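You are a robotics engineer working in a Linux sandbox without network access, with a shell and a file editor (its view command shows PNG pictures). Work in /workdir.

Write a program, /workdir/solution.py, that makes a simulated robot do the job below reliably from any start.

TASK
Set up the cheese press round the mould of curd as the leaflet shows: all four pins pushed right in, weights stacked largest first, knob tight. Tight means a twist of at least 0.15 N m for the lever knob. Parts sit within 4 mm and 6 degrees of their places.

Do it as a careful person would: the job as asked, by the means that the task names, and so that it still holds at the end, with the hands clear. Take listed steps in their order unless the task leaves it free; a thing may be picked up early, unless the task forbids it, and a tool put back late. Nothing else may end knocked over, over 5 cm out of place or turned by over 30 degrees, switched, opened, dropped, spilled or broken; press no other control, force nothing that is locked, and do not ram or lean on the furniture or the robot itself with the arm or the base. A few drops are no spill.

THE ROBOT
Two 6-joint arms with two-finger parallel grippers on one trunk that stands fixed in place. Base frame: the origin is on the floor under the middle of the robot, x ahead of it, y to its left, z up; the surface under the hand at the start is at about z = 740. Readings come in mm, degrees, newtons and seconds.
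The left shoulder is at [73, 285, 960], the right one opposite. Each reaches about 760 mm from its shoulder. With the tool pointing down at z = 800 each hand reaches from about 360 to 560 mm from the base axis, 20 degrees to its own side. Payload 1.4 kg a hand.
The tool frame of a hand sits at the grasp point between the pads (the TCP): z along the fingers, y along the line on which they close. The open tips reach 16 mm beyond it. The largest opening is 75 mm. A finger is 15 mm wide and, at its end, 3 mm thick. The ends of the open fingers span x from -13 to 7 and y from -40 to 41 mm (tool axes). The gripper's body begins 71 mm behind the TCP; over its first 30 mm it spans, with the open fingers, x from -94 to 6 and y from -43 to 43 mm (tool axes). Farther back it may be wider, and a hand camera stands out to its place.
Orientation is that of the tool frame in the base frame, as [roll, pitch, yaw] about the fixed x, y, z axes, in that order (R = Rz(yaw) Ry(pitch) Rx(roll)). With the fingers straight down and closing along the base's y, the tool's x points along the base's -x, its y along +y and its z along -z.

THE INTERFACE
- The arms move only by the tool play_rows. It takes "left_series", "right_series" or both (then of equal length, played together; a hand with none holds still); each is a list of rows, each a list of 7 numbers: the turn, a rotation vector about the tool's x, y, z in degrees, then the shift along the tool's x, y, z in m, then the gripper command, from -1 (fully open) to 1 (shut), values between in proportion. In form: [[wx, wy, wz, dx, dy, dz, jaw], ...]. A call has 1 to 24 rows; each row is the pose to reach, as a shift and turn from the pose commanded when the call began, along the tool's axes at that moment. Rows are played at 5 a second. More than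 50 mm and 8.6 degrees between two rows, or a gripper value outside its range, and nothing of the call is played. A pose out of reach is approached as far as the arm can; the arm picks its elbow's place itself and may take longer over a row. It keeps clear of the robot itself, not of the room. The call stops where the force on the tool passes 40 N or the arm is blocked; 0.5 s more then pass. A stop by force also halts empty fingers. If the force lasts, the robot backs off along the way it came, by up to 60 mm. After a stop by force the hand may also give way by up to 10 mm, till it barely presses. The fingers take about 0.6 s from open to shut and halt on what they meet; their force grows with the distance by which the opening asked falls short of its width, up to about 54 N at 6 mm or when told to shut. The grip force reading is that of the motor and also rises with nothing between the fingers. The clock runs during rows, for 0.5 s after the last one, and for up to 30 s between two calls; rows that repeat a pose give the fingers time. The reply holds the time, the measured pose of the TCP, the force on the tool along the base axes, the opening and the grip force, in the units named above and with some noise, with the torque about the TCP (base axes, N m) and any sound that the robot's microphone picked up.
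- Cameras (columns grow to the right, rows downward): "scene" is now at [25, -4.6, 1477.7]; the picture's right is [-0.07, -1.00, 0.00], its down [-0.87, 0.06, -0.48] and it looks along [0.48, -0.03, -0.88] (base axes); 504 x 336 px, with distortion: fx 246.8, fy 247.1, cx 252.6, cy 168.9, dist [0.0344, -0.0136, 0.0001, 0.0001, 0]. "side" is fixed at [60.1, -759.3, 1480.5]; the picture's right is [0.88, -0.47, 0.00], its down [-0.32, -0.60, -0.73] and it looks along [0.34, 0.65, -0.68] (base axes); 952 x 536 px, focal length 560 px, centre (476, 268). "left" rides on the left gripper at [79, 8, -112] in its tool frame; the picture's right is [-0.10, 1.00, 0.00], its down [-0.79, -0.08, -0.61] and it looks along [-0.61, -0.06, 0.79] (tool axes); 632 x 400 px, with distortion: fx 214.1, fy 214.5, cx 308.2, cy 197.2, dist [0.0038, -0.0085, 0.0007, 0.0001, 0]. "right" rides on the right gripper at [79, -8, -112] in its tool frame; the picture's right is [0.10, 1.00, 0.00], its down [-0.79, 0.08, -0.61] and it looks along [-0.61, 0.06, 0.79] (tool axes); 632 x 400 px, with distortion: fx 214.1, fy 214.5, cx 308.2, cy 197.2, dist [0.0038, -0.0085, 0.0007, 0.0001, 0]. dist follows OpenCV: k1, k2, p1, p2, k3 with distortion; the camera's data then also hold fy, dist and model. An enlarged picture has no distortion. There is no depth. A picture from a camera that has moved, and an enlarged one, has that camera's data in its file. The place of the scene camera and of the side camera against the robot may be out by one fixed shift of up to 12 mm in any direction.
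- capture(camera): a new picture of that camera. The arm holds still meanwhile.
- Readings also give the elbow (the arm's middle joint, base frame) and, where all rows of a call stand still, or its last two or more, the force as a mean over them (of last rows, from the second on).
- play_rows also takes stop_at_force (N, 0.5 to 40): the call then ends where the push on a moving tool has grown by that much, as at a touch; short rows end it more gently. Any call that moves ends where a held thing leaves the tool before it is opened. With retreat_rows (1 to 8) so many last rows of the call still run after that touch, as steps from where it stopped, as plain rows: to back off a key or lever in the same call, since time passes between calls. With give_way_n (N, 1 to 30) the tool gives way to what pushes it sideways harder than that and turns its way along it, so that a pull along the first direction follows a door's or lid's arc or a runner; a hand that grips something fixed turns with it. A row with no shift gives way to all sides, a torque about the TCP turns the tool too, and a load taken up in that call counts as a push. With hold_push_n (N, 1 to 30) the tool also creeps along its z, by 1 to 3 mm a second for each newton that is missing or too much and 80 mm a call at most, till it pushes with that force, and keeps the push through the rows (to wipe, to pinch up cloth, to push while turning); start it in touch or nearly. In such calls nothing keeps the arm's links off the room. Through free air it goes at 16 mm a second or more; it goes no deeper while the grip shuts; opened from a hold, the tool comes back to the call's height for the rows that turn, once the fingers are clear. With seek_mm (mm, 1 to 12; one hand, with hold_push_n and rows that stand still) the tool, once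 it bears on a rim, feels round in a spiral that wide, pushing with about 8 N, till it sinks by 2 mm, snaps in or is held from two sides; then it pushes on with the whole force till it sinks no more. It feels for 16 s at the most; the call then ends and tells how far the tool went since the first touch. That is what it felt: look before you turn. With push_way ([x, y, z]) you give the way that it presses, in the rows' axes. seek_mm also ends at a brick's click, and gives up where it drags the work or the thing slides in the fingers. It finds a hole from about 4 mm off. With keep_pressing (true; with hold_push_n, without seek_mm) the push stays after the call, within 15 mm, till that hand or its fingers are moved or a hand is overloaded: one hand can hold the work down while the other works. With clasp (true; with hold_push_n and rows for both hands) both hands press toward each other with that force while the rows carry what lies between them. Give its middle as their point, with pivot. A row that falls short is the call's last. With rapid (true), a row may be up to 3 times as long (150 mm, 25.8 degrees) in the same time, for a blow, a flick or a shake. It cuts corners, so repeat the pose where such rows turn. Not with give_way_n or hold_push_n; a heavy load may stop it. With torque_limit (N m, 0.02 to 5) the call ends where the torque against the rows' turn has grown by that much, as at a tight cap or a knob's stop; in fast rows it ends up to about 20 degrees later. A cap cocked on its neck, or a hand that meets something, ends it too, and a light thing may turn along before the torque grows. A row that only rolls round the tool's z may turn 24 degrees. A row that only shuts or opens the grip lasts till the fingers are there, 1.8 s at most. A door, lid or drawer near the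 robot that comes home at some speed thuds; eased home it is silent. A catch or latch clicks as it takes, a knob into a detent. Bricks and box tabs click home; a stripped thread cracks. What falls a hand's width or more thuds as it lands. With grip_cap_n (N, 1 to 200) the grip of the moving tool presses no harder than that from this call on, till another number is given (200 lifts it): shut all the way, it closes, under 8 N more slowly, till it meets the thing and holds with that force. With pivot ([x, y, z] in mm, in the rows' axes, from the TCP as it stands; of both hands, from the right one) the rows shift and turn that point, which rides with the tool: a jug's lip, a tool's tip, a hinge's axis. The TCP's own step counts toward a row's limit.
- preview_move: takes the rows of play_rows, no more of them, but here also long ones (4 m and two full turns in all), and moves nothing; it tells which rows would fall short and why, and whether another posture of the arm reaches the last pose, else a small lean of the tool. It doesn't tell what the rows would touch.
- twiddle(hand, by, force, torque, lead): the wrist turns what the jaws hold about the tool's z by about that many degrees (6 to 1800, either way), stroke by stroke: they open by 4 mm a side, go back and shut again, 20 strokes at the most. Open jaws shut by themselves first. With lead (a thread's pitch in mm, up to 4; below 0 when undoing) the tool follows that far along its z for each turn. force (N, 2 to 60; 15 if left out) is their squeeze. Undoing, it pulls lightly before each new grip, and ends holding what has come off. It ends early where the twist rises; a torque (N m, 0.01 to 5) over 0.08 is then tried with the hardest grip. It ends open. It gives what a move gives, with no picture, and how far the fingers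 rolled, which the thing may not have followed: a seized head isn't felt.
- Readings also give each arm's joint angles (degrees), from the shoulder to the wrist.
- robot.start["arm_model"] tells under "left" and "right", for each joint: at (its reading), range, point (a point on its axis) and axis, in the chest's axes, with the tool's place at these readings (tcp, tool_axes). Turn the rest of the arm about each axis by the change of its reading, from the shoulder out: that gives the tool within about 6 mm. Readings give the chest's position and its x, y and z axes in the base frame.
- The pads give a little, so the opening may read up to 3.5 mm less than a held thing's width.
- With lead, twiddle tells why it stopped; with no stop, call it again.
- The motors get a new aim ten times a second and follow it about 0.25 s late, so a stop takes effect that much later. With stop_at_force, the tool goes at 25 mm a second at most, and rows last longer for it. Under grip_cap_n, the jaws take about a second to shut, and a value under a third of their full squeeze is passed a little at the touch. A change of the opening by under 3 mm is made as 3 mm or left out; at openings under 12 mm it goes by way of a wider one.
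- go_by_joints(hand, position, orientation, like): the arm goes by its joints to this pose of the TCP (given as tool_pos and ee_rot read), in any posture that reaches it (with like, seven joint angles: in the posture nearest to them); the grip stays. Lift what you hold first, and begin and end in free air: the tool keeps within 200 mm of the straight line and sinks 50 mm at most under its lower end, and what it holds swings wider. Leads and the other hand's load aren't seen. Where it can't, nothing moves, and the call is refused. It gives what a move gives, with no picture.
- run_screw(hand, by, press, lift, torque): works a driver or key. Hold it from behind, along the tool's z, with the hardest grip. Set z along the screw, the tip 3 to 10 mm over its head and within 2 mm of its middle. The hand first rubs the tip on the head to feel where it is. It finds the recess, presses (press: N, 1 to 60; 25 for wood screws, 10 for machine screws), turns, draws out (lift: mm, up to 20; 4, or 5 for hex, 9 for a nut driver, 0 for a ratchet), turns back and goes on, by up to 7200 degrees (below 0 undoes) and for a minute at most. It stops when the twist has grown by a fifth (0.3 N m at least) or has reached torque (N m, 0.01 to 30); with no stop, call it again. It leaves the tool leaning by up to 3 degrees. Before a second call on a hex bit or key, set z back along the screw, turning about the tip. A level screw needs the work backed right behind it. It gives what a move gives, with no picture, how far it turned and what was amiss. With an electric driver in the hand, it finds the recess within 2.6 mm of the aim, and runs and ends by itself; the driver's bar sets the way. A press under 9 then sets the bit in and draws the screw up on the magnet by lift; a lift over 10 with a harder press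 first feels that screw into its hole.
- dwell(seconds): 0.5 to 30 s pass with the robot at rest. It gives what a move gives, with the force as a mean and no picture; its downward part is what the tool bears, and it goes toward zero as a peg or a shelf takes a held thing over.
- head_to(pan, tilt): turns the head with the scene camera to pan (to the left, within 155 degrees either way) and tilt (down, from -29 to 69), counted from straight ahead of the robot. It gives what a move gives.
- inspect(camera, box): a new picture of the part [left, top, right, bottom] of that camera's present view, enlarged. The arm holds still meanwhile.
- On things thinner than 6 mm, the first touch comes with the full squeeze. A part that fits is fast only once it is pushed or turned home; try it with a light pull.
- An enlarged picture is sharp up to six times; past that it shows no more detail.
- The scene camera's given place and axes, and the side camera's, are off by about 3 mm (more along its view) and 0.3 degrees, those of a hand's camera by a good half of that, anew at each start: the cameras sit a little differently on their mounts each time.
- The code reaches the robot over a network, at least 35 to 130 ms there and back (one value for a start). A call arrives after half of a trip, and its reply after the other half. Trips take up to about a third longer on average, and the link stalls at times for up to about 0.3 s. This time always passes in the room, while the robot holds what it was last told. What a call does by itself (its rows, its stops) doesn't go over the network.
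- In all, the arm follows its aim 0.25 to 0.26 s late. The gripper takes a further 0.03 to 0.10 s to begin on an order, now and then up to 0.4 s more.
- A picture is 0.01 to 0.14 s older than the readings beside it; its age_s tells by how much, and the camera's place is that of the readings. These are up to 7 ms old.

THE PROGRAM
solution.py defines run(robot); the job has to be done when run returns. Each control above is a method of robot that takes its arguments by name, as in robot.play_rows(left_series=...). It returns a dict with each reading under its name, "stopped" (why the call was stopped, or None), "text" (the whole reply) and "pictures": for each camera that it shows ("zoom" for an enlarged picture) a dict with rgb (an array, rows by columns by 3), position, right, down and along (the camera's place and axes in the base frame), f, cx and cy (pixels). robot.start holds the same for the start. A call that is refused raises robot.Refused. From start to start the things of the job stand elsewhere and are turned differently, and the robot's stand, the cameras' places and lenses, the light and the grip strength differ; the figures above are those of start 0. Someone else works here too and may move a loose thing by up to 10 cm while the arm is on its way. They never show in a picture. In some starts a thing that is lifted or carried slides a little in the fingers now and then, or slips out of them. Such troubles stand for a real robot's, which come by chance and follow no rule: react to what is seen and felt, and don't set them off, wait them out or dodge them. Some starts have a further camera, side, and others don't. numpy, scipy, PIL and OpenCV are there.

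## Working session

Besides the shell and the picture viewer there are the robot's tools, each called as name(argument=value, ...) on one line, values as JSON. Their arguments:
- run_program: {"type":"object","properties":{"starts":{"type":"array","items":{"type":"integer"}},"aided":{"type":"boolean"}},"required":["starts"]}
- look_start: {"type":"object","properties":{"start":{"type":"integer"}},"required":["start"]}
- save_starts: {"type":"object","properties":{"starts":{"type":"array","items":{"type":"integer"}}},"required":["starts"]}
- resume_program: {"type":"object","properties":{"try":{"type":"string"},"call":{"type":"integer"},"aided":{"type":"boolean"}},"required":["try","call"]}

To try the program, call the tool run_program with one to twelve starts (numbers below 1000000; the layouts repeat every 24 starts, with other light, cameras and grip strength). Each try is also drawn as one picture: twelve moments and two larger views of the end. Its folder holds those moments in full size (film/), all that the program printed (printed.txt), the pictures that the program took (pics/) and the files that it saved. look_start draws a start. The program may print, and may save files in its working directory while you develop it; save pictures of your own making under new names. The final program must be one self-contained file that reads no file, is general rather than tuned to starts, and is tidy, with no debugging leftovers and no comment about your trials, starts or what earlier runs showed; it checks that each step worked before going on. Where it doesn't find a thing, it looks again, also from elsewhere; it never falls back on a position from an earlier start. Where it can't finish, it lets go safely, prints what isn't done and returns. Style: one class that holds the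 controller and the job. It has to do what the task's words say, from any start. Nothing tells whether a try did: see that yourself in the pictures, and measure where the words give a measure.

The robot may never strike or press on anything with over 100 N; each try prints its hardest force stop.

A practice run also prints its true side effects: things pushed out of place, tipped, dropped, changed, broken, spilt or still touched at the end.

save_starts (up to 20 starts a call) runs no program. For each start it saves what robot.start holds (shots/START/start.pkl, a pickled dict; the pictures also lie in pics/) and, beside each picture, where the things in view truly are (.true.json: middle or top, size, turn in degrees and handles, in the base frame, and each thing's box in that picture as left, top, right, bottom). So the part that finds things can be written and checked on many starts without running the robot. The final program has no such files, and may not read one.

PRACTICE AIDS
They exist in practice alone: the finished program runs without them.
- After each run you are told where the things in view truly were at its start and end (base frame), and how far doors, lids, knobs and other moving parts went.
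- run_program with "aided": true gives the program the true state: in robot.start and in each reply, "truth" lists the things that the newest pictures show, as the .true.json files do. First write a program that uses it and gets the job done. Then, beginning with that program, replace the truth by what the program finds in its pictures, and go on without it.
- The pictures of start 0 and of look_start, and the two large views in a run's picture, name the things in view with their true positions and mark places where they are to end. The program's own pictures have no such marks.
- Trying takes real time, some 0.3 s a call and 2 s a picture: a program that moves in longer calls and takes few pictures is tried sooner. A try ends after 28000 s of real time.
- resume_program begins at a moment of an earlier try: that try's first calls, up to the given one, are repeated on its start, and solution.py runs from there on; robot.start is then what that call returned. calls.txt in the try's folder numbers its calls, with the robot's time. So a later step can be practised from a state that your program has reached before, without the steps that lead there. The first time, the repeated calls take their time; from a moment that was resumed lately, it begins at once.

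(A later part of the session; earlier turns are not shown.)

```bash
cd /workdir && ls && wc -l src/*.py && cat src/a_geom.py src/b_parts.py
```

```text
S.pkl
S2.pkl
an1.py
build.py
d1.py
dims.py
kin.py
lib.py
meas.py
mont.py
o1.txt
pics
res.pkl
runs
shots
solution.py
src
start0
t1.py
t10.py
t11.py
t12.py
t13.py
t14.py
t15.py
t2.py
t3.py
t4.py
t5.py
t6.py
t7.py
t8.py
t9.py
truths.txt
v
  231 src/a_geom.py
   77 src/b_parts.py
  202 src/c_vision.py
  116 src/d_arm.py
  321 src/e_plan.py
  125 src/f_search.py
  226 src/g_control.py
   16 src/h_job.py
 1314 total
"""Sets up a lever cheese press with two soft arms.

The parts are known by their shapes. Their outlines are fitted to the pictures of the head's camera to lay
out the table, and to those of the hands' cameras to tell where a hand and what it holds truly are.
Lengths are in mm, poses are 4 x 4 matrices in the base frame, angles are in degrees unless said otherwise.
"""
import itertools
from types import SimpleNamespace as Record

import cv2
import numpy as np
from scipy.spatial import ConvexHull
from scipy.spatial.transform import Rotation

X, Y, Z = np.eye(3)
TABLE = 740.0
Trouble = type("Trouble", (Exception,), {"__doc__": "A step went wrong and has to be taken up anew."})


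# ---------------------------------------------------------------------------------------------- poses

def unit(v):
    return v / (np.linalg.norm(v, axis=-1, keepdims=True) + 1e-12)


def turn(vector):
    """The matrix of a rotation vector given in degrees."""
    return cv2.Rodrigues(np.radians(np.asarray(vector, float)))[0]


def turn_of(matrix):
    return Rotation.from_matrix(matrix[:3, :3]).as_rotvec(degrees=True)


def pose(position=(0, 0, 0), rotation=None):
    result = np.eye(4)
    result[:3, 3] = position
    if rotation is not None:
        result[:3, :3] = rotation
    return result


def upright(position, yaw=0.0):
    return pose(position, turn(Z * yaw))


def inverse(a):
    return pose(-a[:3, :3].T @ a[:3, 3], a[:3, :3].T)


def carry(a, points):
    return np.asarray(points, float) @ a[:3, :3].T + a[:3, 3]


def shifted(a, by):
    return pose(a[:3, 3] + by, a[:3, :3])


def about(centre, vector):
    """The motion that turns by a rotation vector about a point."""
    rotation = turn(vector)
    return pose(centre - rotation @ centre, rotation)


def between(a, b, share):
    return pose(a[:3, 3] + share * (b[:3, 3] - a[:3, 3]), turn(share * turn_of(b @ inverse(a))) @ a[:3, :3])


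def apart(a, b):
    """The distance and the angle between two poses."""
    return np.linalg.norm(a[:3, 3] - b[:3, 3]), np.linalg.norm(turn_of(a @ inverse(b)))


def bearing(vector):
    return np.degrees(np.arctan2(vector[1], vector[0]))


def wrap(angle, period=360.0):
    return (angle + period / 2) % period - period / 2


def angle_between(a, b):
    return np.degrees(np.arccos(np.clip(unit(a) @ unit(b), -1, 1)))


# --------------------------------------------------------------------------------------------- shapes

# Colours are given against the table's: brightness, red over blue and green over both, in logarithms.
COLOURS = dict(table=(0, 0, 0), room=(0.2, 0.4, 0.03), wood=(0, 0.6, 0.04), brown=(-0.3, 0.57, -0.14),
               white=(0, 0.35, 0), steel=(0.15, 0.17, -0.03), curd=(0.1, 0.55, 0.08), black=(-0.55, 0.05, -0.05),
               red=(-0.25, 0.7, -0.42), green=(-0.25, 0.04, 0.35), yellow=(0.1, 0.65, 0.17))
COLOUR = {name: index for index, name in enumerate(COLOURS)}


def hull(corners, colour="black"):
    planes = np.unique(ConvexHull(corners).equations.round(6), axis=0)
    return Record(planes=planes, corners=np.asarray(corners, float), colour=COLOUR[colour], straight=False, rounded=0)


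def block(x, y, z, colour="black", rounded=0.0):
    """A box by its spans; a single number is a width about zero."""
    spans = [sorted(s) if np.ndim(s) else [-s / 2, s / 2] for s in (x, y, z)]
    planes = np.array([[*(sign * axis), -sign * span[sign > 0]]
                       for axis, span in zip(np.eye(3), spans) for sign in (-1, 1)])
    return Record(planes=planes, corners=np.array(list(itertools.product(*spans)), float),
                  colour=COLOUR[colour], straight=True, rounded=rounded)


def rod(radius, span, colour="black", at=(0, 0, 0), axis=Z, rounded=(0, 0)):
    """A cylinder along an axis through a point; the rims of its two ends may be rounded."""
    side = Y if axis[0] else X
    frame = pose(at, np.c_[side, np.cross(axis, side), axis])
    corners = carry(frame, list(itertools.product((-radius, radius), (-radius, radius), span)))
    return Record(planes=None, radius=radius, span=span, frame=frame, back=inverse(frame), rounded=rounded,
                  corners=corners, colour=COLOUR[colour])


def piece_distance(piece, points):
    if piece.planes is not None:
        over = points @ piece.planes[:, :3].T + piece.planes[:, 3]
        if not piece.straight:
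            return over.max(1)
    else:
        local = carry(piece.back, points)
        over = np.c_[np.hypot(local[:, 0], local[:, 1]) - piece.radius,
                     np.maximum(piece.span[0] - local[:, 2], local[:, 2] - piece.span[1])]
    return np.linalg.norm(np.maximum(over, 0), axis=1) + np.minimum(over.max(1), 0)


def distance(form, points):
    """The signed distance of points from a shape, in the shape's own axes."""
    result = np.min([piece_distance(piece, points) for piece in form.pieces], axis=0)
    for cut in form.cuts:
        result = np.maximum(result, -piece_distance(cut, points))
    return result


def piece_crossing(piece, origin, rays):
    """Where rays enter and leave a convex piece; they miss it where entering comes later."""
    if piece.planes is not None:
        rate = rays @ piece.planes[:, :3].T + 1e-12
        at = -(piece.planes[:, :3] @ origin + piece.planes[:, 3]) / rate
        return np.where(rate < 0, at, -np.inf).max(1), np.where(rate > 0, at, np.inf).min(1)
    start, way = carry(piece.back, origin), rays @ piece.frame[:3, :3] + 1e-12
    square, along = (way[:, :2] ** 2).sum(1), way[:, :2] @ start[:2]
    gap = along ** 2 - square * (start[:2] @ start[:2] - piece.radius ** 2)
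    root = np.sqrt(np.maximum(gap, 0))
    ends = (np.array(piece.span)[:, None] - start[2]) / way[:, 2]
    enter, leave = np.maximum((-along - root) / square, ends.min(0)), np.minimum((root - along) / square, ends.max(0))
    return np.where(gap > 0, enter, np.inf), leave


def cast(things, origin, rays):
    """How far each unit ray goes, and the colour that it meets."""
    reach = np.where(rays[:, 2] < -0.05, (TABLE - origin[2]) / np.minimum(rays[:, 2], -0.05), 1e4)
    colour = np.where(reach < 1e4, COLOUR["table"], COLOUR["room"])
    reach = np.full(len(rays), 1e4)
    for thing in things:
        form, start, way = thing.form, carry(inverse(thing.pose), origin), rays @ thing.pose[:3, :3]
        near = np.flatnonzero(np.linalg.norm(np.cross(way, form.centre - start), axis=1) < form.radius)
        if not len(near):
            continue
        way = way[near]
        gaps = [piece_crossing(cut, start, way) for cut in form.cuts]
        for piece in form.pieces:
            enter, leave = piece_crossing(piece, start, way)
            for gap_in, gap_out in gaps:
                enter = np.where((gap_in <= enter) & (enter < gap_out), gap_out, enter)
            first = (enter < leave) & (enter > 0) & (enter < reach[near])
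            reach[near[first]], colour[near[first]] = enter[first], piece.colour
    return reach, colour


def steps(low, high, spacing):
    count = max(1, round((high - low) / spacing))
    return low + (np.arange(count) + 0.5) * (high - low) / count


def piece_edges(piece, spacing):
    """Points on a piece's edges, each with the edge's direction, its two faces' normals and its rounding."""
    rows = []
    if piece.planes is None:
        axes = piece.frame[:3, :3]
        for end, rounded, face in zip(piece.span, piece.rounded, (-Z, Z)):
            for angle in steps(0, 2 * np.pi, min(spacing / piece.radius, 0.3)):
                out = np.array([np.cos(angle), np.sin(angle), 0])
                rows.append(np.r_[carry(piece.frame, out * piece.radius + Z * end), axes @ np.cross(Z, out),
                                  axes @ out, axes @ face, rounded])
    else:
        touching = np.abs(piece.corners @ piece.planes[:, :3].T + piece.planes[:, 3]) < 1e-2
        for i, j in itertools.combinations(range(len(piece.planes)), 2):
            ends, faces = piece.corners[touching[:, i] & touching[:, j]], piece.planes[[i, j], :3]
            if len(ends) == 2 and faces[0] @ faces[1] < 0.8:
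                way, length = unit(ends[1] - ends[0]), np.linalg.norm(ends[1] - ends[0])
                rows += [np.r_[ends[0] + along * way, way, *faces, piece.rounded] for along in steps(0, length, spacing)]
    return np.array(rows, float).reshape(-1, 13)


def shape(pieces, cuts=(), rims=(), spacing=1.5):
    """A solid made of pieces less cuts, with points along its true edges; rims add only their edges."""
    form = Record(pieces=list(pieces), cuts=list(cuts), spacing=spacing)
    corners = np.vstack([piece.corners for piece in pieces])
    form.low, form.high = corners.min(0), corners.max(0)
    form.centre, form.radius = (form.low + form.high) / 2, np.linalg.norm(form.high - form.low) / 2
    rows = np.vstack([piece_edges(piece, spacing) for piece in [*pieces, *cuts, *rims]])
    filled = sum(distance(form, rows[:, :3] + 0.2 * (i * rows[:, 6:9] + j * rows[:, 9:12])) < 0
                 for i in (-1, 1) for j in (-1, 1))
    rows[filled != 1, 12] = 0
    form.edges = rows[filled % 2 == 1]
    return form


def outline(form, eye):
    """A shape's edges as seen from the eye: points as if sharp, points as rounded, and directions."""
    sharp, tangent, rounded = form.edges[:, :3], form.edges[:, 3:6], form.edges[:, 12:]
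    corner = form.edges[:, 6:9] + form.edges[:, 9:12]
    grazing = unit(np.cross(sharp - eye, tangent))
    lean = (grazing * corner).sum(1, keepdims=True)
    bulge = np.where(np.abs(lean) > 1, grazing * np.sign(lean), unit(corner))
    rows = [np.c_[sharp, sharp + rounded * (bulge - corner), tangent]]
    for piece in form.pieces:
        if piece.planes is None:
            local, axes = carry(piece.back, eye), piece.frame[:3, :3]
            spread = np.arccos(min(piece.radius / (np.hypot(*local[:2]) + 1e-9), 1))
            heights = steps(piece.span[0] + piece.rounded[0], piece.span[1] - piece.rounded[1], form.spacing)
            for angle in np.arctan2(local[1], local[0]) + np.array([-spread, spread]):
                out = np.array([np.cos(angle), np.sin(angle), 0])
                line = carry(piece.frame, out * piece.radius + np.outer(heights, Z))
                line = line[np.abs(distance(form, line + 0.2 * axes @ out) - 0.2) < 0.1]
                rows.append(np.c_[line, line, np.tile(axes[:, 2], (len(line), 1))])
    return np.split(np.vstack(rows), 3, axis=1)


# ---------------------------------------------------------------------------------------------- parts
# Each part has its origin in the middle of its underside. The frame's x runs toward the long end of its base,
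# and its front, where the pins go in, faces its -y. A pin has its origin in its middle, and x toward its tip.

BASE_TOP, SHOULDER, POST_TOP = 26.0, 134.0, 220.0
POSTS, AXIS = (-115.0, 55.0), -30.0
HOLES = ((POSTS[0], 157.0), (POSTS[1], 157.0), (POSTS[0], 188.3), (POSTS[1], 207.0))
PIVOT, SPINDLE, LEVER_HEIGHT = -93.6, 141.4, 19.0
WEIGHTS = dict(black=28.0, red=25.0, green=22.0, yellow=19.0)
FINGER = np.array([(-62, -84, 27), (-38, -38, 20), (-8, -16, 7.5), (16, -4, 2.5)])  # z, least x and thickness


def frame_shape():
    pieces, cuts, rims = [block(320, 150, (0, BASE_TOP), "wood", 1.0)], [], []
    for x, floor in zip(POSTS, (178, 167.5)):
        span = (x - 12, x + 12)
        pieces += [block(span, 42, (BASE_TOP, SHOULDER), "wood", 1.0), block(span, 30, (SHOULDER, floor), "wood")]
        pieces += [block(span, (9 * side, 15 * side), (floor, POST_TOP), "wood") for side in (-1, 1)]
    pieces += [rod(4, (BASE_TOP, 35), "brown", (AXIS + i, j, 0), rounded=(0, 2)) for i in (-45, 45) for j in (-45, 45)]
    for x, z in HOLES:
        cuts.append(rod(4.6, (-30, 30), at=(x, 0, z), axis=Y))
        rims += [rod(4.6, (-half, half), at=(x, 0, z), axis=Y) for half in (9, 15)]
    return shape(pieces, cuts, rims, spacing=2.0)


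def cup_shape(radius, height, floor, colour):
    return shape([rod(radius, (0, height), colour)], [rod(radius - 3.1, (floor, 99))], [rod(radius - 3.1, (-9, height))])


def bar_shape():
    holes = [[rod(10.6, z)] + [block((x - 12.6, x + 12.6), 31.2, z) for x in (-85, 85)] for z in ((-9, 30), (0, 18))]
    return shape([block(220, 50, (0, 18), "brown")], *holes)


def lever_shape():
    beam, end = (0, LEVER_HEIGHT), (SPINDLE, 0, 0)
    return shape([block((-157.5, -106.5), 30, (0, 35.6), "brown", 1.0), block((-106.5, SPINDLE), 16, beam, "brown", 0.4),
                  block((-80.7, -72.7), 26, beam, "brown", 0.4), rod(16, beam, "brown", end),
                  rod(5, (LEVER_HEIGHT, 68), "steel", end), rod(3.8, (68, 82), "steel", end, rounded=(0, 0.7))],
                 *[[rod(4.6, (-half, half), at=(PIVOT, 0, 9.3), axis=Y)] for half in (20, 8)])


def knob_shape():
    lobes = [rod(5.1, (17, 29), at=turn(Z * angle) @ X * 11.7, rounded=(1, 1)) for angle in range(0, 360, 60)]
    return shape([rod(8.7, (0, 17)), rod(14, (17, 29), rounded=(1, 1)), *lobes], spacing=1.0)


SHAPES = dict(
    frame=frame_shape(), bar=bar_shape(), lever=lever_shape(), knob=knob_shape(),
    pan=cup_shape(58, 20, 3.5, "steel"), mould=cup_shape(42, 70, 41.5, "white"),
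    follower=shape([rod(38, (0, 10), "wood", rounded=(1.8, 1.8)), rod(17, (10, 42), "wood")],
                   [rod(10.6, (34, 99))], [rod(10.6, (-9, 42))]),
    plunger=shape([rod(10, (0, 74), "wood", rounded=(1.2, 1.2))]),
    pin=shape([rod(8, (-35, -21.3), "steel", axis=X, rounded=(0.7, 0.5)),
               rod(4, (-21.3, 35), "steel", axis=X, rounded=(0, 2.8))], spacing=1.0),
    rack=shape([block((-21.2, 32.2), 166, (0, 4), "wood")]),
    leaflet=shape([hull([(x, y, z) for y in (-210, 210) for x, z in ((0, 0), (140, 0), (140, 263))], "white")], spacing=6.0),
    robot=shape([block((-95, 168), 856, (780, 848)), rod(45, (840, 1500), at=(-45, 0, 0)),
                 *[rod(50, (840, 1010), at=(60, y, 0)) for y in (-300, 300)]], spacing=500),
    **{name: shape([rod(radius, (0, 12), name)], [rod(5.5, (-9, 20))], [rod(5.5, (0, 12))], spacing=1.0)
       for name, radius in WEIGHTS.items()})


RACK_PLACES = [pose((0, y, 9)) for y in (-62.3, -20.8, 20.8, 62.3)]
SHAPES["full rack"] = shape([block((-21.2, 32.2), 166, (0, 4), "wood")] + [
    rod(radius, span, "steel", place[:3, 3], X) for place in RACK_PLACES for radius, span in ((8, (-35, -21.3)), (4, (-21.3, 35)))])


def hand_shape(opening, spacing=50.0):
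    """The fingers and the gripper's body in tool axes."""
    pieces = [block((-94, 6), 86, (-101, -71)), block((-94, 6), opening + 54, (-74, -62))]
    for side in (-1, 1):
        rings = [[(x, side * (opening / 2 + y), z) for x in (low, 6) for y in (0, thick)] for z, low, thick in FINGER]
        pieces += [hull(near + far) for near, far in zip(rings, rings[1:])]
    return shape(pieces, spacing=spacing)
```

```bash
cd /workdir && cat src/c_vision.py src/d_arm.py
```

```text
# --------------------------------------------------------------------------------------------- vision

FEATURES = np.array([[0.25, 0.25, 0.25], [0.7, 0.0, -0.7], [-0.5, 1.0, -0.5]])


def contrast_table():
    """For each pair of colours, the way in which the features must change from one to the other, if known."""
    values = np.array(list(COLOURS.values()), float)
    change = values[None] - values[:, None]
    dark = np.arange(len(values)) == COLOUR["black"]
    change[..., 0] *= np.where(dark[None] | dark[:, None], 1.0, 0.15)
    return np.where(np.linalg.norm(change, axis=-1, keepdims=True) > 0.3, unit(change), 0.0)


CONTRAST = contrast_table()


def make_view(picture):
    rgb = picture["rgb"].astype(np.float32)
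    axes = Rotation.from_matrix(np.c_[picture["right"], picture["down"], picture["along"]]).as_matrix()
    return Record(pose=pose(picture["position"], axes), rgb=rgb, size=np.array(rgb.shape[1::-1]), slopes={},
                  focal=np.array([picture["f"], picture.get("fy", picture["f"])]),
                  middle=np.array([picture["cx"], picture["cy"]]) - 0.5, bend=picture.get("dist", np.zeros(5)))


def project(view, points):
    """Pixels and depths of points."""
    local = carry(inverse(view.pose), points)
    flat = np.clip(local[..., :2] / np.maximum(local[..., 2:], 1.0), -2, 2)
    square = (flat ** 2).sum(-1, keepdims=True)
    flat = flat * (1 + view.bend[0] * square + view.bend[1] * square ** 2) \
        + 2 * flat * (flat @ view.bend[[3, 2]])[..., None] + square * view.bend[[3, 2]]
    return flat * view.focal + view.middle, local[..., 2]


def zoom_box(view, points, least):
    """The part of a view that shows the points, no smaller than a share of it."""
    pixels = project(view, points)[0]
    low, high = pixels.min(0), pixels.max(0)
    half = view.size / 2 * np.clip(((high - low + 16) / view.size).max(), least, 1)
    middle = np.clip((low + high) / 2, half, view.size - half)
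    return [int(value) for value in np.r_[middle - half, middle + half]]


def slopes(view, blur):
    """The picture's slopes along its columns and rows, in features and relative to its brightness."""
    if blur not in view.slopes:
        smooth = cv2.GaussianBlur(view.rgb, (0, 0), blur)
        level = cv2.GaussianBlur(view.rgb.mean(2), (0, 0), 2.5 * blur)[..., None] + 25
        features = smooth @ FEATURES.T.astype(np.float32)
        view.slopes[blur] = [cv2.Sobel(features, cv2.CV_32F, *way) * (blur + 0.5) * 0.3 / level
                             for way in ((1, 0), (0, 1))]
    return view.slopes[blur]


def response(view, edges, pixels, blur):
    """How strongly the picture shows each edge at each of its pixels (edges by trials by 2)."""
    grid = pixels.astype(np.float32)
    across, down = [cv2.remap(image, grid, None, cv2.INTER_LINEAR) for image in slopes(view, blur)]
    change = across * edges.normal[:, None, :1] + down * edges.normal[:, None, 1:]
    along = down * edges.normal[:, None, :1] - across * edges.normal[:, None, 1:]
    known = edges.contrast.any(1)[:, None]
    strength = np.where(known, (change * edges.contrast[:, None]).sum(2), 0.7 * np.linalg.norm(change, axis=2))
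    return np.maximum(strength - 0.5 * np.linalg.norm(along, axis=2), 0)


def visible_edges(view, things, screens, gap=3.0):
    """Points on the things' edges that the view should show, about gap pixels apart."""
    eye, rows = view.pose[:3, 3], []
    for index, thing in enumerate(things):
        sharp, own, tangents = outline(thing.form, carry(inverse(thing.pose), eye))
        points, ways = carry(thing.pose, sharp), tangents @ thing.pose[:3, :3].T
        pixels, depth = project(view, points)
        length = np.linalg.norm(project(view, points + ways * thing.form.spacing)[0] - pixels, axis=1)
        keep = (depth > 20) & (pixels > 3).all(1) & (pixels < view.size - 4).all(1)
        keep &= (np.arange(len(own)) * 0.618 % 1 < length / gap) & (length * depth > 0.2 * view.focal[0])
        rows.append(np.c_[own, tangents, points, ways, depth, np.full(len(own), index)][keep])
    rows = np.vstack(rows)
    sight = rows[:, 6:9] - eye
    span = np.linalg.norm(sight, axis=1)
    aside = unit(np.cross(sight, rows[:, 9:12])) * (1.2 * rows[:, 12:13] / view.focal[0])
    reach, colour = cast([*things, *screens], eye, unit(np.vstack([sight, sight - aside, sight + aside])))
    reach, colour = reach.reshape(3, -1), colour.reshape(3, -1)
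    keep = (reach[0] > span - 1.5 - 2.5 * np.sqrt(np.linalg.norm(aside, axis=1))) & (reach.min(0) > span - 15)
    edges = Record(own=rows[keep, :3], tangent=rows[keep, 3:6], owner=rows[keep, 13].astype(int),
                   contrast=CONTRAST[colour[1, keep], colour[2, keep]])
    place_edges(view, things, edges)
    return edges


def place_edges(view, things, edges):
    poses = np.array([thing.pose for thing in things])[edges.owner]
    edges.point = np.einsum("nij,nj->ni", poses[:, :3, :3], edges.own) + poses[:, :3, 3]
    ways = np.einsum("nij,nj->ni", poses[:, :3, :3], edges.tangent)
    edges.pixel, edges.depth = project(view, edges.point)
    along = unit(project(view, edges.point + 0.3 * ways)[0] - edges.pixel)
    edges.normal = np.c_[-along[:, 1], along[:, 0]]


def freedom(members, centre, turns, shifts, axes=np.eye(3)):
    """Lets things or views move together; turns and shifts say how far that is likely, about or along each axis."""
    spread = np.diag(np.r_[np.broadcast_to(turns, 3), np.broadcast_to(shifts, 3)].astype(float))
    return Record(members=members, centre=np.array(centre, float),
                  modes=np.kron(np.eye(2), axes) @ spread[:, spread.any(0)])


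def pixel_rates(view, things, edges, freedoms):
    """How the edges' pixels move with each mode of each freedom (edges by 2 by modes)."""
    local = carry(inverse(view.pose), edges.point)
    lens = np.zeros((len(local), 2, 3))
    lens[:, 0, 0], lens[:, 1, 1], lens[:, :, 2] = 1, 1, -local[:, :2] / local[:, 2:]
    lens = lens * (view.focal / local[:, 2:])[..., None] @ view.pose[:3, :3].T
    blocks = []
    for free in freedoms:
        moves = np.array([any(item is member for member in free.members) for item in [*things, view]], float)
        arm = (edges.point - free.centre)[:, None]
        motion = np.cross(np.radians(free.modes[:3].T)[None], arm) + free.modes[3:].T
        blocks.append(lens @ motion.transpose(0, 2, 1) * (moves[edges.owner] - moves[-1])[:, None, None])
    return np.concatenate(blocks, axis=2)


def apply_step(freedoms, step):
    for free in freedoms:
        twist, step = free.modes @ step[:free.modes.shape[1]], step[free.modes.shape[1]:]
        motion = shifted(about(free.centre, twist[:3]), twist[3:])
        for member in free.members:
            member.pose = motion @ member.pose


def rough_step(view, things, screens, freedoms):
    """The move within the freedoms that lays the edges best on the picture, by ever narrower random trials."""
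    edges = visible_edges(view, things, screens, gap=6.0)
    size = sum(free.modes.shape[1] for free in freedoms)
    keep = pixel_rates(view, things, edges, freedoms).any((1, 2))
    if keep.sum() < 8:
        return np.zeros(size)
    keep &= np.arange(len(keep)) * 0.382 % 1 < 260 / keep.sum()
    edges = Record(**{name: values[keep] for name, values in vars(edges).items()})
    rates = pixel_rates(view, things, edges, freedoms).astype(np.float32)
    power, ways = np.linalg.eigh(np.einsum("nai,naj->ij", rates, rates) / len(rates))
    rng, trials = np.random.default_rng(0), np.zeros((1, size))
    for blur, count, reach in ((3.0, 1500, np.inf), (3.0, 500, 4.0), (1.5, 500, 2.5), (1.5, 400, 1.2)):
        spread = ways * np.minimum(reach / np.sqrt(np.maximum(power, 1e-9)), 1.2 if reach == np.inf else 0.5)
        fresh = trials[rng.integers(len(trials), size=count)] + rng.normal(size=(count, size)) @ spread.T
        trials = np.vstack([trials, fresh])
        strength = response(view, edges, edges.pixel[:, None] + (rates @ trials.T).transpose(0, 2, 1), blur)
        score = (strength / (strength + 0.1)).mean(0) - 0.002 * (trials ** 2).sum(1)
        trials = trials[np.argsort(-score)[:12]]
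    return trials[0]


def edge_peaks(view, edges, width):
    """The four likeliest places of each edge along its normal, with their weights."""
    offsets = np.arange(-width, width + 0.1, 0.5)
    strength = response(view, edges, edges.pixel[:, None] + offsets[:, None] * edges.normal[:, None], 0.7)
    before, here, after = strength[:, :-2], strength[:, 1:-1], strength[:, 2:]
    weight = np.where((here > before) & (here >= after) & (here > 0.02), here ** 2 / (here ** 2 + 0.005), 0)
    place = offsets[1:-1] + 0.25 * (after - before) / np.maximum(2 * here - before - after, 1e-6)
    best = np.argsort(-weight, axis=1)[:, :4]
    return np.take_along_axis(place, best, 1), np.take_along_axis(weight, best, 1)


def fit(views, things, freedoms, screens=(), rough=0, widths=(8, 4, 2.5)):
    """Moves things and views within their freedoms till the edges lie on the pictures.

    The first few freedoms, as many as rough says, are searched widely one by one before all are refined together.
    Gives each thing the number of its edge points in view and the share of them that the pictures bear out,
    and returns the covariance of the modes.
    """
    size = sum(free.modes.shape[1] for free in freedoms)
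    total, firmness = np.zeros(size), np.eye(size)
    for free, first in zip(freedoms[:rough], np.cumsum([0] + [free.modes.shape[1] for free in freedoms])):
        step = rough_step(views[0], things, screens, [free])
        apply_step([free], step)
        total[first:first + len(step)] = step
    for width in widths:
        seen = [(view, visible_edges(view, things, screens)) for view in views]
        seen = [(view, edges) for view, edges in seen if len(edges.owner)]
        if not seen:
            for thing in things:
                thing.seen, thing.support = 0, 0.0
            return firmness
        rates = np.vstack([np.einsum("na,nai->ni", edges.normal, pixel_rates(view, things, edges, freedoms))
                           for view, edges in seen])
        place, weight = map(np.vstack, zip(*[edge_peaks(view, edges, width) for view, edges in seen]))
        step = np.zeros(size)
        for spread in np.geomspace(width / 2, max(width / 6, 0.6), 10):
            miss = place - (rates @ step)[:, None]
            share = weight * np.exp(-0.5 * (miss / spread) ** 2)
            share /= (share.sum(1, keepdims=True) + 0.15) * 4 * spread ** 2
            firmness = rates.T @ (rates * share.sum(1, keepdims=True)) + np.eye(size)
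            step += np.linalg.solve(firmness, rates.T @ (share * miss).sum(1) - total - step)
        apply_step(freedoms, step)
        total += step
    owner = np.concatenate([edges.owner for _, edges in seen])
    borne = (weight * (np.abs(place - (rates @ step)[:, None]) < 1.0)).max(1)
    for index, thing in enumerate(things):
        thing.seen = int((owner == index).sum())
        thing.support = borne[owner == index].sum() / max(thing.seen, 1)
    return np.linalg.inv(firmness)


# ----------------------------------------------------------------------------------------------- arms
# An arm's angles here: bearing, upper arm from upright, elbow, wrist pitch, wrist yaw, and roll.

STIFFNESS = np.radians([80, 80, 80, 10, 10, 10])  # N m for each degree that a joint is off its command
FRICTION = np.array([0.35, 1.3, 1.1, 1.05, 0.72, 0.6])  # how far a command must lead for the joint to move
PLAY = np.array([0.2, 0.17, 0.08, 0.08, 0.09, 0.07])  # how far a link trails its motor


def make_arm(name, model, chest):
    """An arm's dimensions and joint limits, from the robot's own model of it."""
    point, axis = np.array(model["point"]) + chest, np.array(model["axis"])
    tool = pose(np.array(model["tcp"]) + chest, Rotation.from_matrix(np.transpose(model["tool_axes"])).as_matrix())
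    wrist = point[6] + axis[6] * ((point[5] - point[6]) @ axis[6])
    arm = Record(name=name, side=1 if name == "left" else -1, base=np.r_[point[0, :2], point[1, 2]],
                 links=np.r_[np.hypot(*(point[1] - point[0])[:2]),
                             np.linalg.norm(np.diff([point[1], point[3], point[4], wrist], axis=0), axis=1)],
                 tip=-carry(inverse(tool), wrist) * [1, 0, 1])
    ranges = np.array(model["range"])
    pitches = ranges[[1, 3, 4]] + (angles_for(arm, tool)[1:4] - np.array(model["at"])[[1, 3, 4]])[:, None]
    arm.limits = np.vstack([[-120, 120], pitches, ranges[5:] - ranges[5:].mean(1, keepdims=True)])
    arm.limits[2, 0] = 12.0
    arm.faults = belief(np.r_[np.zeros(12), 0.07, 0.3, 0.3, np.zeros(6)],
                        np.r_[np.full(6, 0.2), 0.6, 1.0, 1.5, 1.3, 1.5, 1.2, 0.07, 0.35, 0.5, 5, 5, 2, 2, 2, 2])
    arm.drag = belief(np.r_[np.zeros(6), FRICTION, 0], np.r_[np.full(6, 0.4), 0.25 * FRICTION, 0])  # sag, friction, kg
    return arm


def angles_for(arm, tools):
    """The joint angles that give tool poses; not numbers where a pose is too far off."""
    tools = np.asarray(tools)
    wrist = tools[..., :3, 3] - tools[..., :3, :3] @ arm.tip - arm.base
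    swing = np.arctan2(wrist[..., 1], wrist[..., 0])
    out = np.stack([np.cos(swing), np.sin(swing), 0 * swing], -1)
    across, ahead = np.cross(Z, out), tools[..., :3, 2]
    pitch = np.arctan2((ahead * out).sum(-1), ahead[..., 2]) % (2 * np.pi)
    yaw = np.arcsin(np.clip((ahead * across).sum(-1), -1, 1))
    under = out * np.cos(pitch)[..., None] - Z * np.sin(pitch)[..., None]
    roll = np.arctan2(-(under * tools[..., :3, 1]).sum(-1), (under * tools[..., :3, 0]).sum(-1))
    offset, upper, fore, link = arm.links
    far = np.hypot(wrist[..., 0], wrist[..., 1]) - offset - link * np.sin(pitch)
    high = wrist[..., 2] - link * np.cos(pitch)
    cosine = (far ** 2 + high ** 2 - upper ** 2 - fore ** 2) / (2 * upper * fore)
    elbow = np.arccos(np.where(np.abs(cosine) <= 1, cosine, np.nan))
    lean = np.arctan2(far, high) - np.arctan2(fore * np.sin(elbow), upper + fore * np.cos(elbow))
    return np.degrees(np.stack([swing, lean, elbow, pitch - lean - elbow, yaw, roll], -1))


def chain(arm, angles):
    """The tool poses at joint angles, with a point on each joint's axis and that axis."""
    q = np.radians(angles)[..., None]
    out = np.cos(q[..., 0, :]) * X + np.sin(q[..., 0, :]) * Y
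    across, points = np.cross(Z, out), [arm.base + 0 * out, arm.base + arm.links[0] * out]
    for k in (1, 2, 3):
        pitch = q[..., 1:k + 1, :].sum(-2)
        link = np.sin(pitch) * out + np.cos(pitch) * Z
        points.append(points[-1] + arm.links[k] * link)
    under = np.cross(across, link)
    ahead = np.cos(q[..., 4, :]) * link + np.sin(q[..., 4, :]) * across
    x_axis = np.cos(q[..., 5, :]) * under + np.sin(q[..., 5, :]) * np.cross(ahead, under)
    tools = np.zeros(out.shape[:-1] + (4, 4))
    tools[..., :3, :3] = np.stack([x_axis, np.cross(ahead, x_axis), ahead], -1)
    tools[..., :3, 3], tools[..., 3, 3] = points[-1] + tools[..., :3, :3] @ arm.tip, 1
    return tools, np.stack([*points, points[-1]], -2), np.stack([Z + 0 * out, across, across, across, -under, ahead], -2)


def tool_at(arm, angles):
    return chain(arm, angles)[0]


def joint_rates(arm, angles):
    """The tool's turn and shift for a degree of each joint (6 by 6)."""
    tools, points, axes = chain(arm, angles)
    return np.concatenate([axes, np.radians(np.cross(axes, tools[..., None, :3, 3] - points))], -1).swapaxes(-1, -2)


def torques(arm, angles, force, point):
    """The joint torques (N m) that balance a force at a point of the tool."""
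    tools, points, axes = chain(arm, angles)
    return np.cross(axes, (tools[..., :3, :] @ np.r_[point, 1])[..., None, :] - points) @ force / 1000


def fault_rates(arm, angles, mass, centre):
    """How far the joints truly stand from their readings for a unit of each fault (6 by 21).

    The faults: offsets that hold near the present posture, lasting offsets, the give of three joints under
    load, and shifts of the base and of the tool.
    """
    tools, points, axes = chain(arm, angles)
    load = torques(arm, angles, -9.81 * Z * mass, centre) - [0, 6.5, 4.5, 0.5, 0, 0]
    for joint, weight in ((2, 12.0), (3, 5.0), (4, 14.0)):
        lever = np.cross(axes[..., :joint, :], points[..., joint:joint + 1, :] - points[..., :joint, :])
        load[..., :joint] -= lever[..., 2] * weight / 1000
    shifts = np.linalg.inv(joint_rates(arm, angles))[..., 3:]
    same = np.broadcast_to(np.eye(6), shifts.shape[:-1] + (6,))
    return np.concatenate([same, same, (same * load[..., None])[..., 1:4], shifts, shifts @ tools[..., :3, :3]], -1)


def belief(mean, spread):
    return Record(mean=np.array(mean, float), cov=np.diag(np.square(spread, dtype=float)))


def loosen(state, spread, first=0):
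    span = np.arange(first, first + len(spread))
    state.cov[span, span] += np.square(spread)


def leeway(arm, angles):
    """How far the joint that is nearest to a limit is from it."""
    return np.nan_to_num(np.minimum(angles - arm.limits[:, 0], arm.limits[:, 1] - angles), nan=-99).min(-1)


def aim(position, heading, tilt):
    """A tool pose with its jaws level, its fingers tilted from straight down toward the heading."""
    return pose(position, turn(Z * heading) @ turn(-Y * tilt) @ np.diag([-1.0, 1.0, -1.0]))
```

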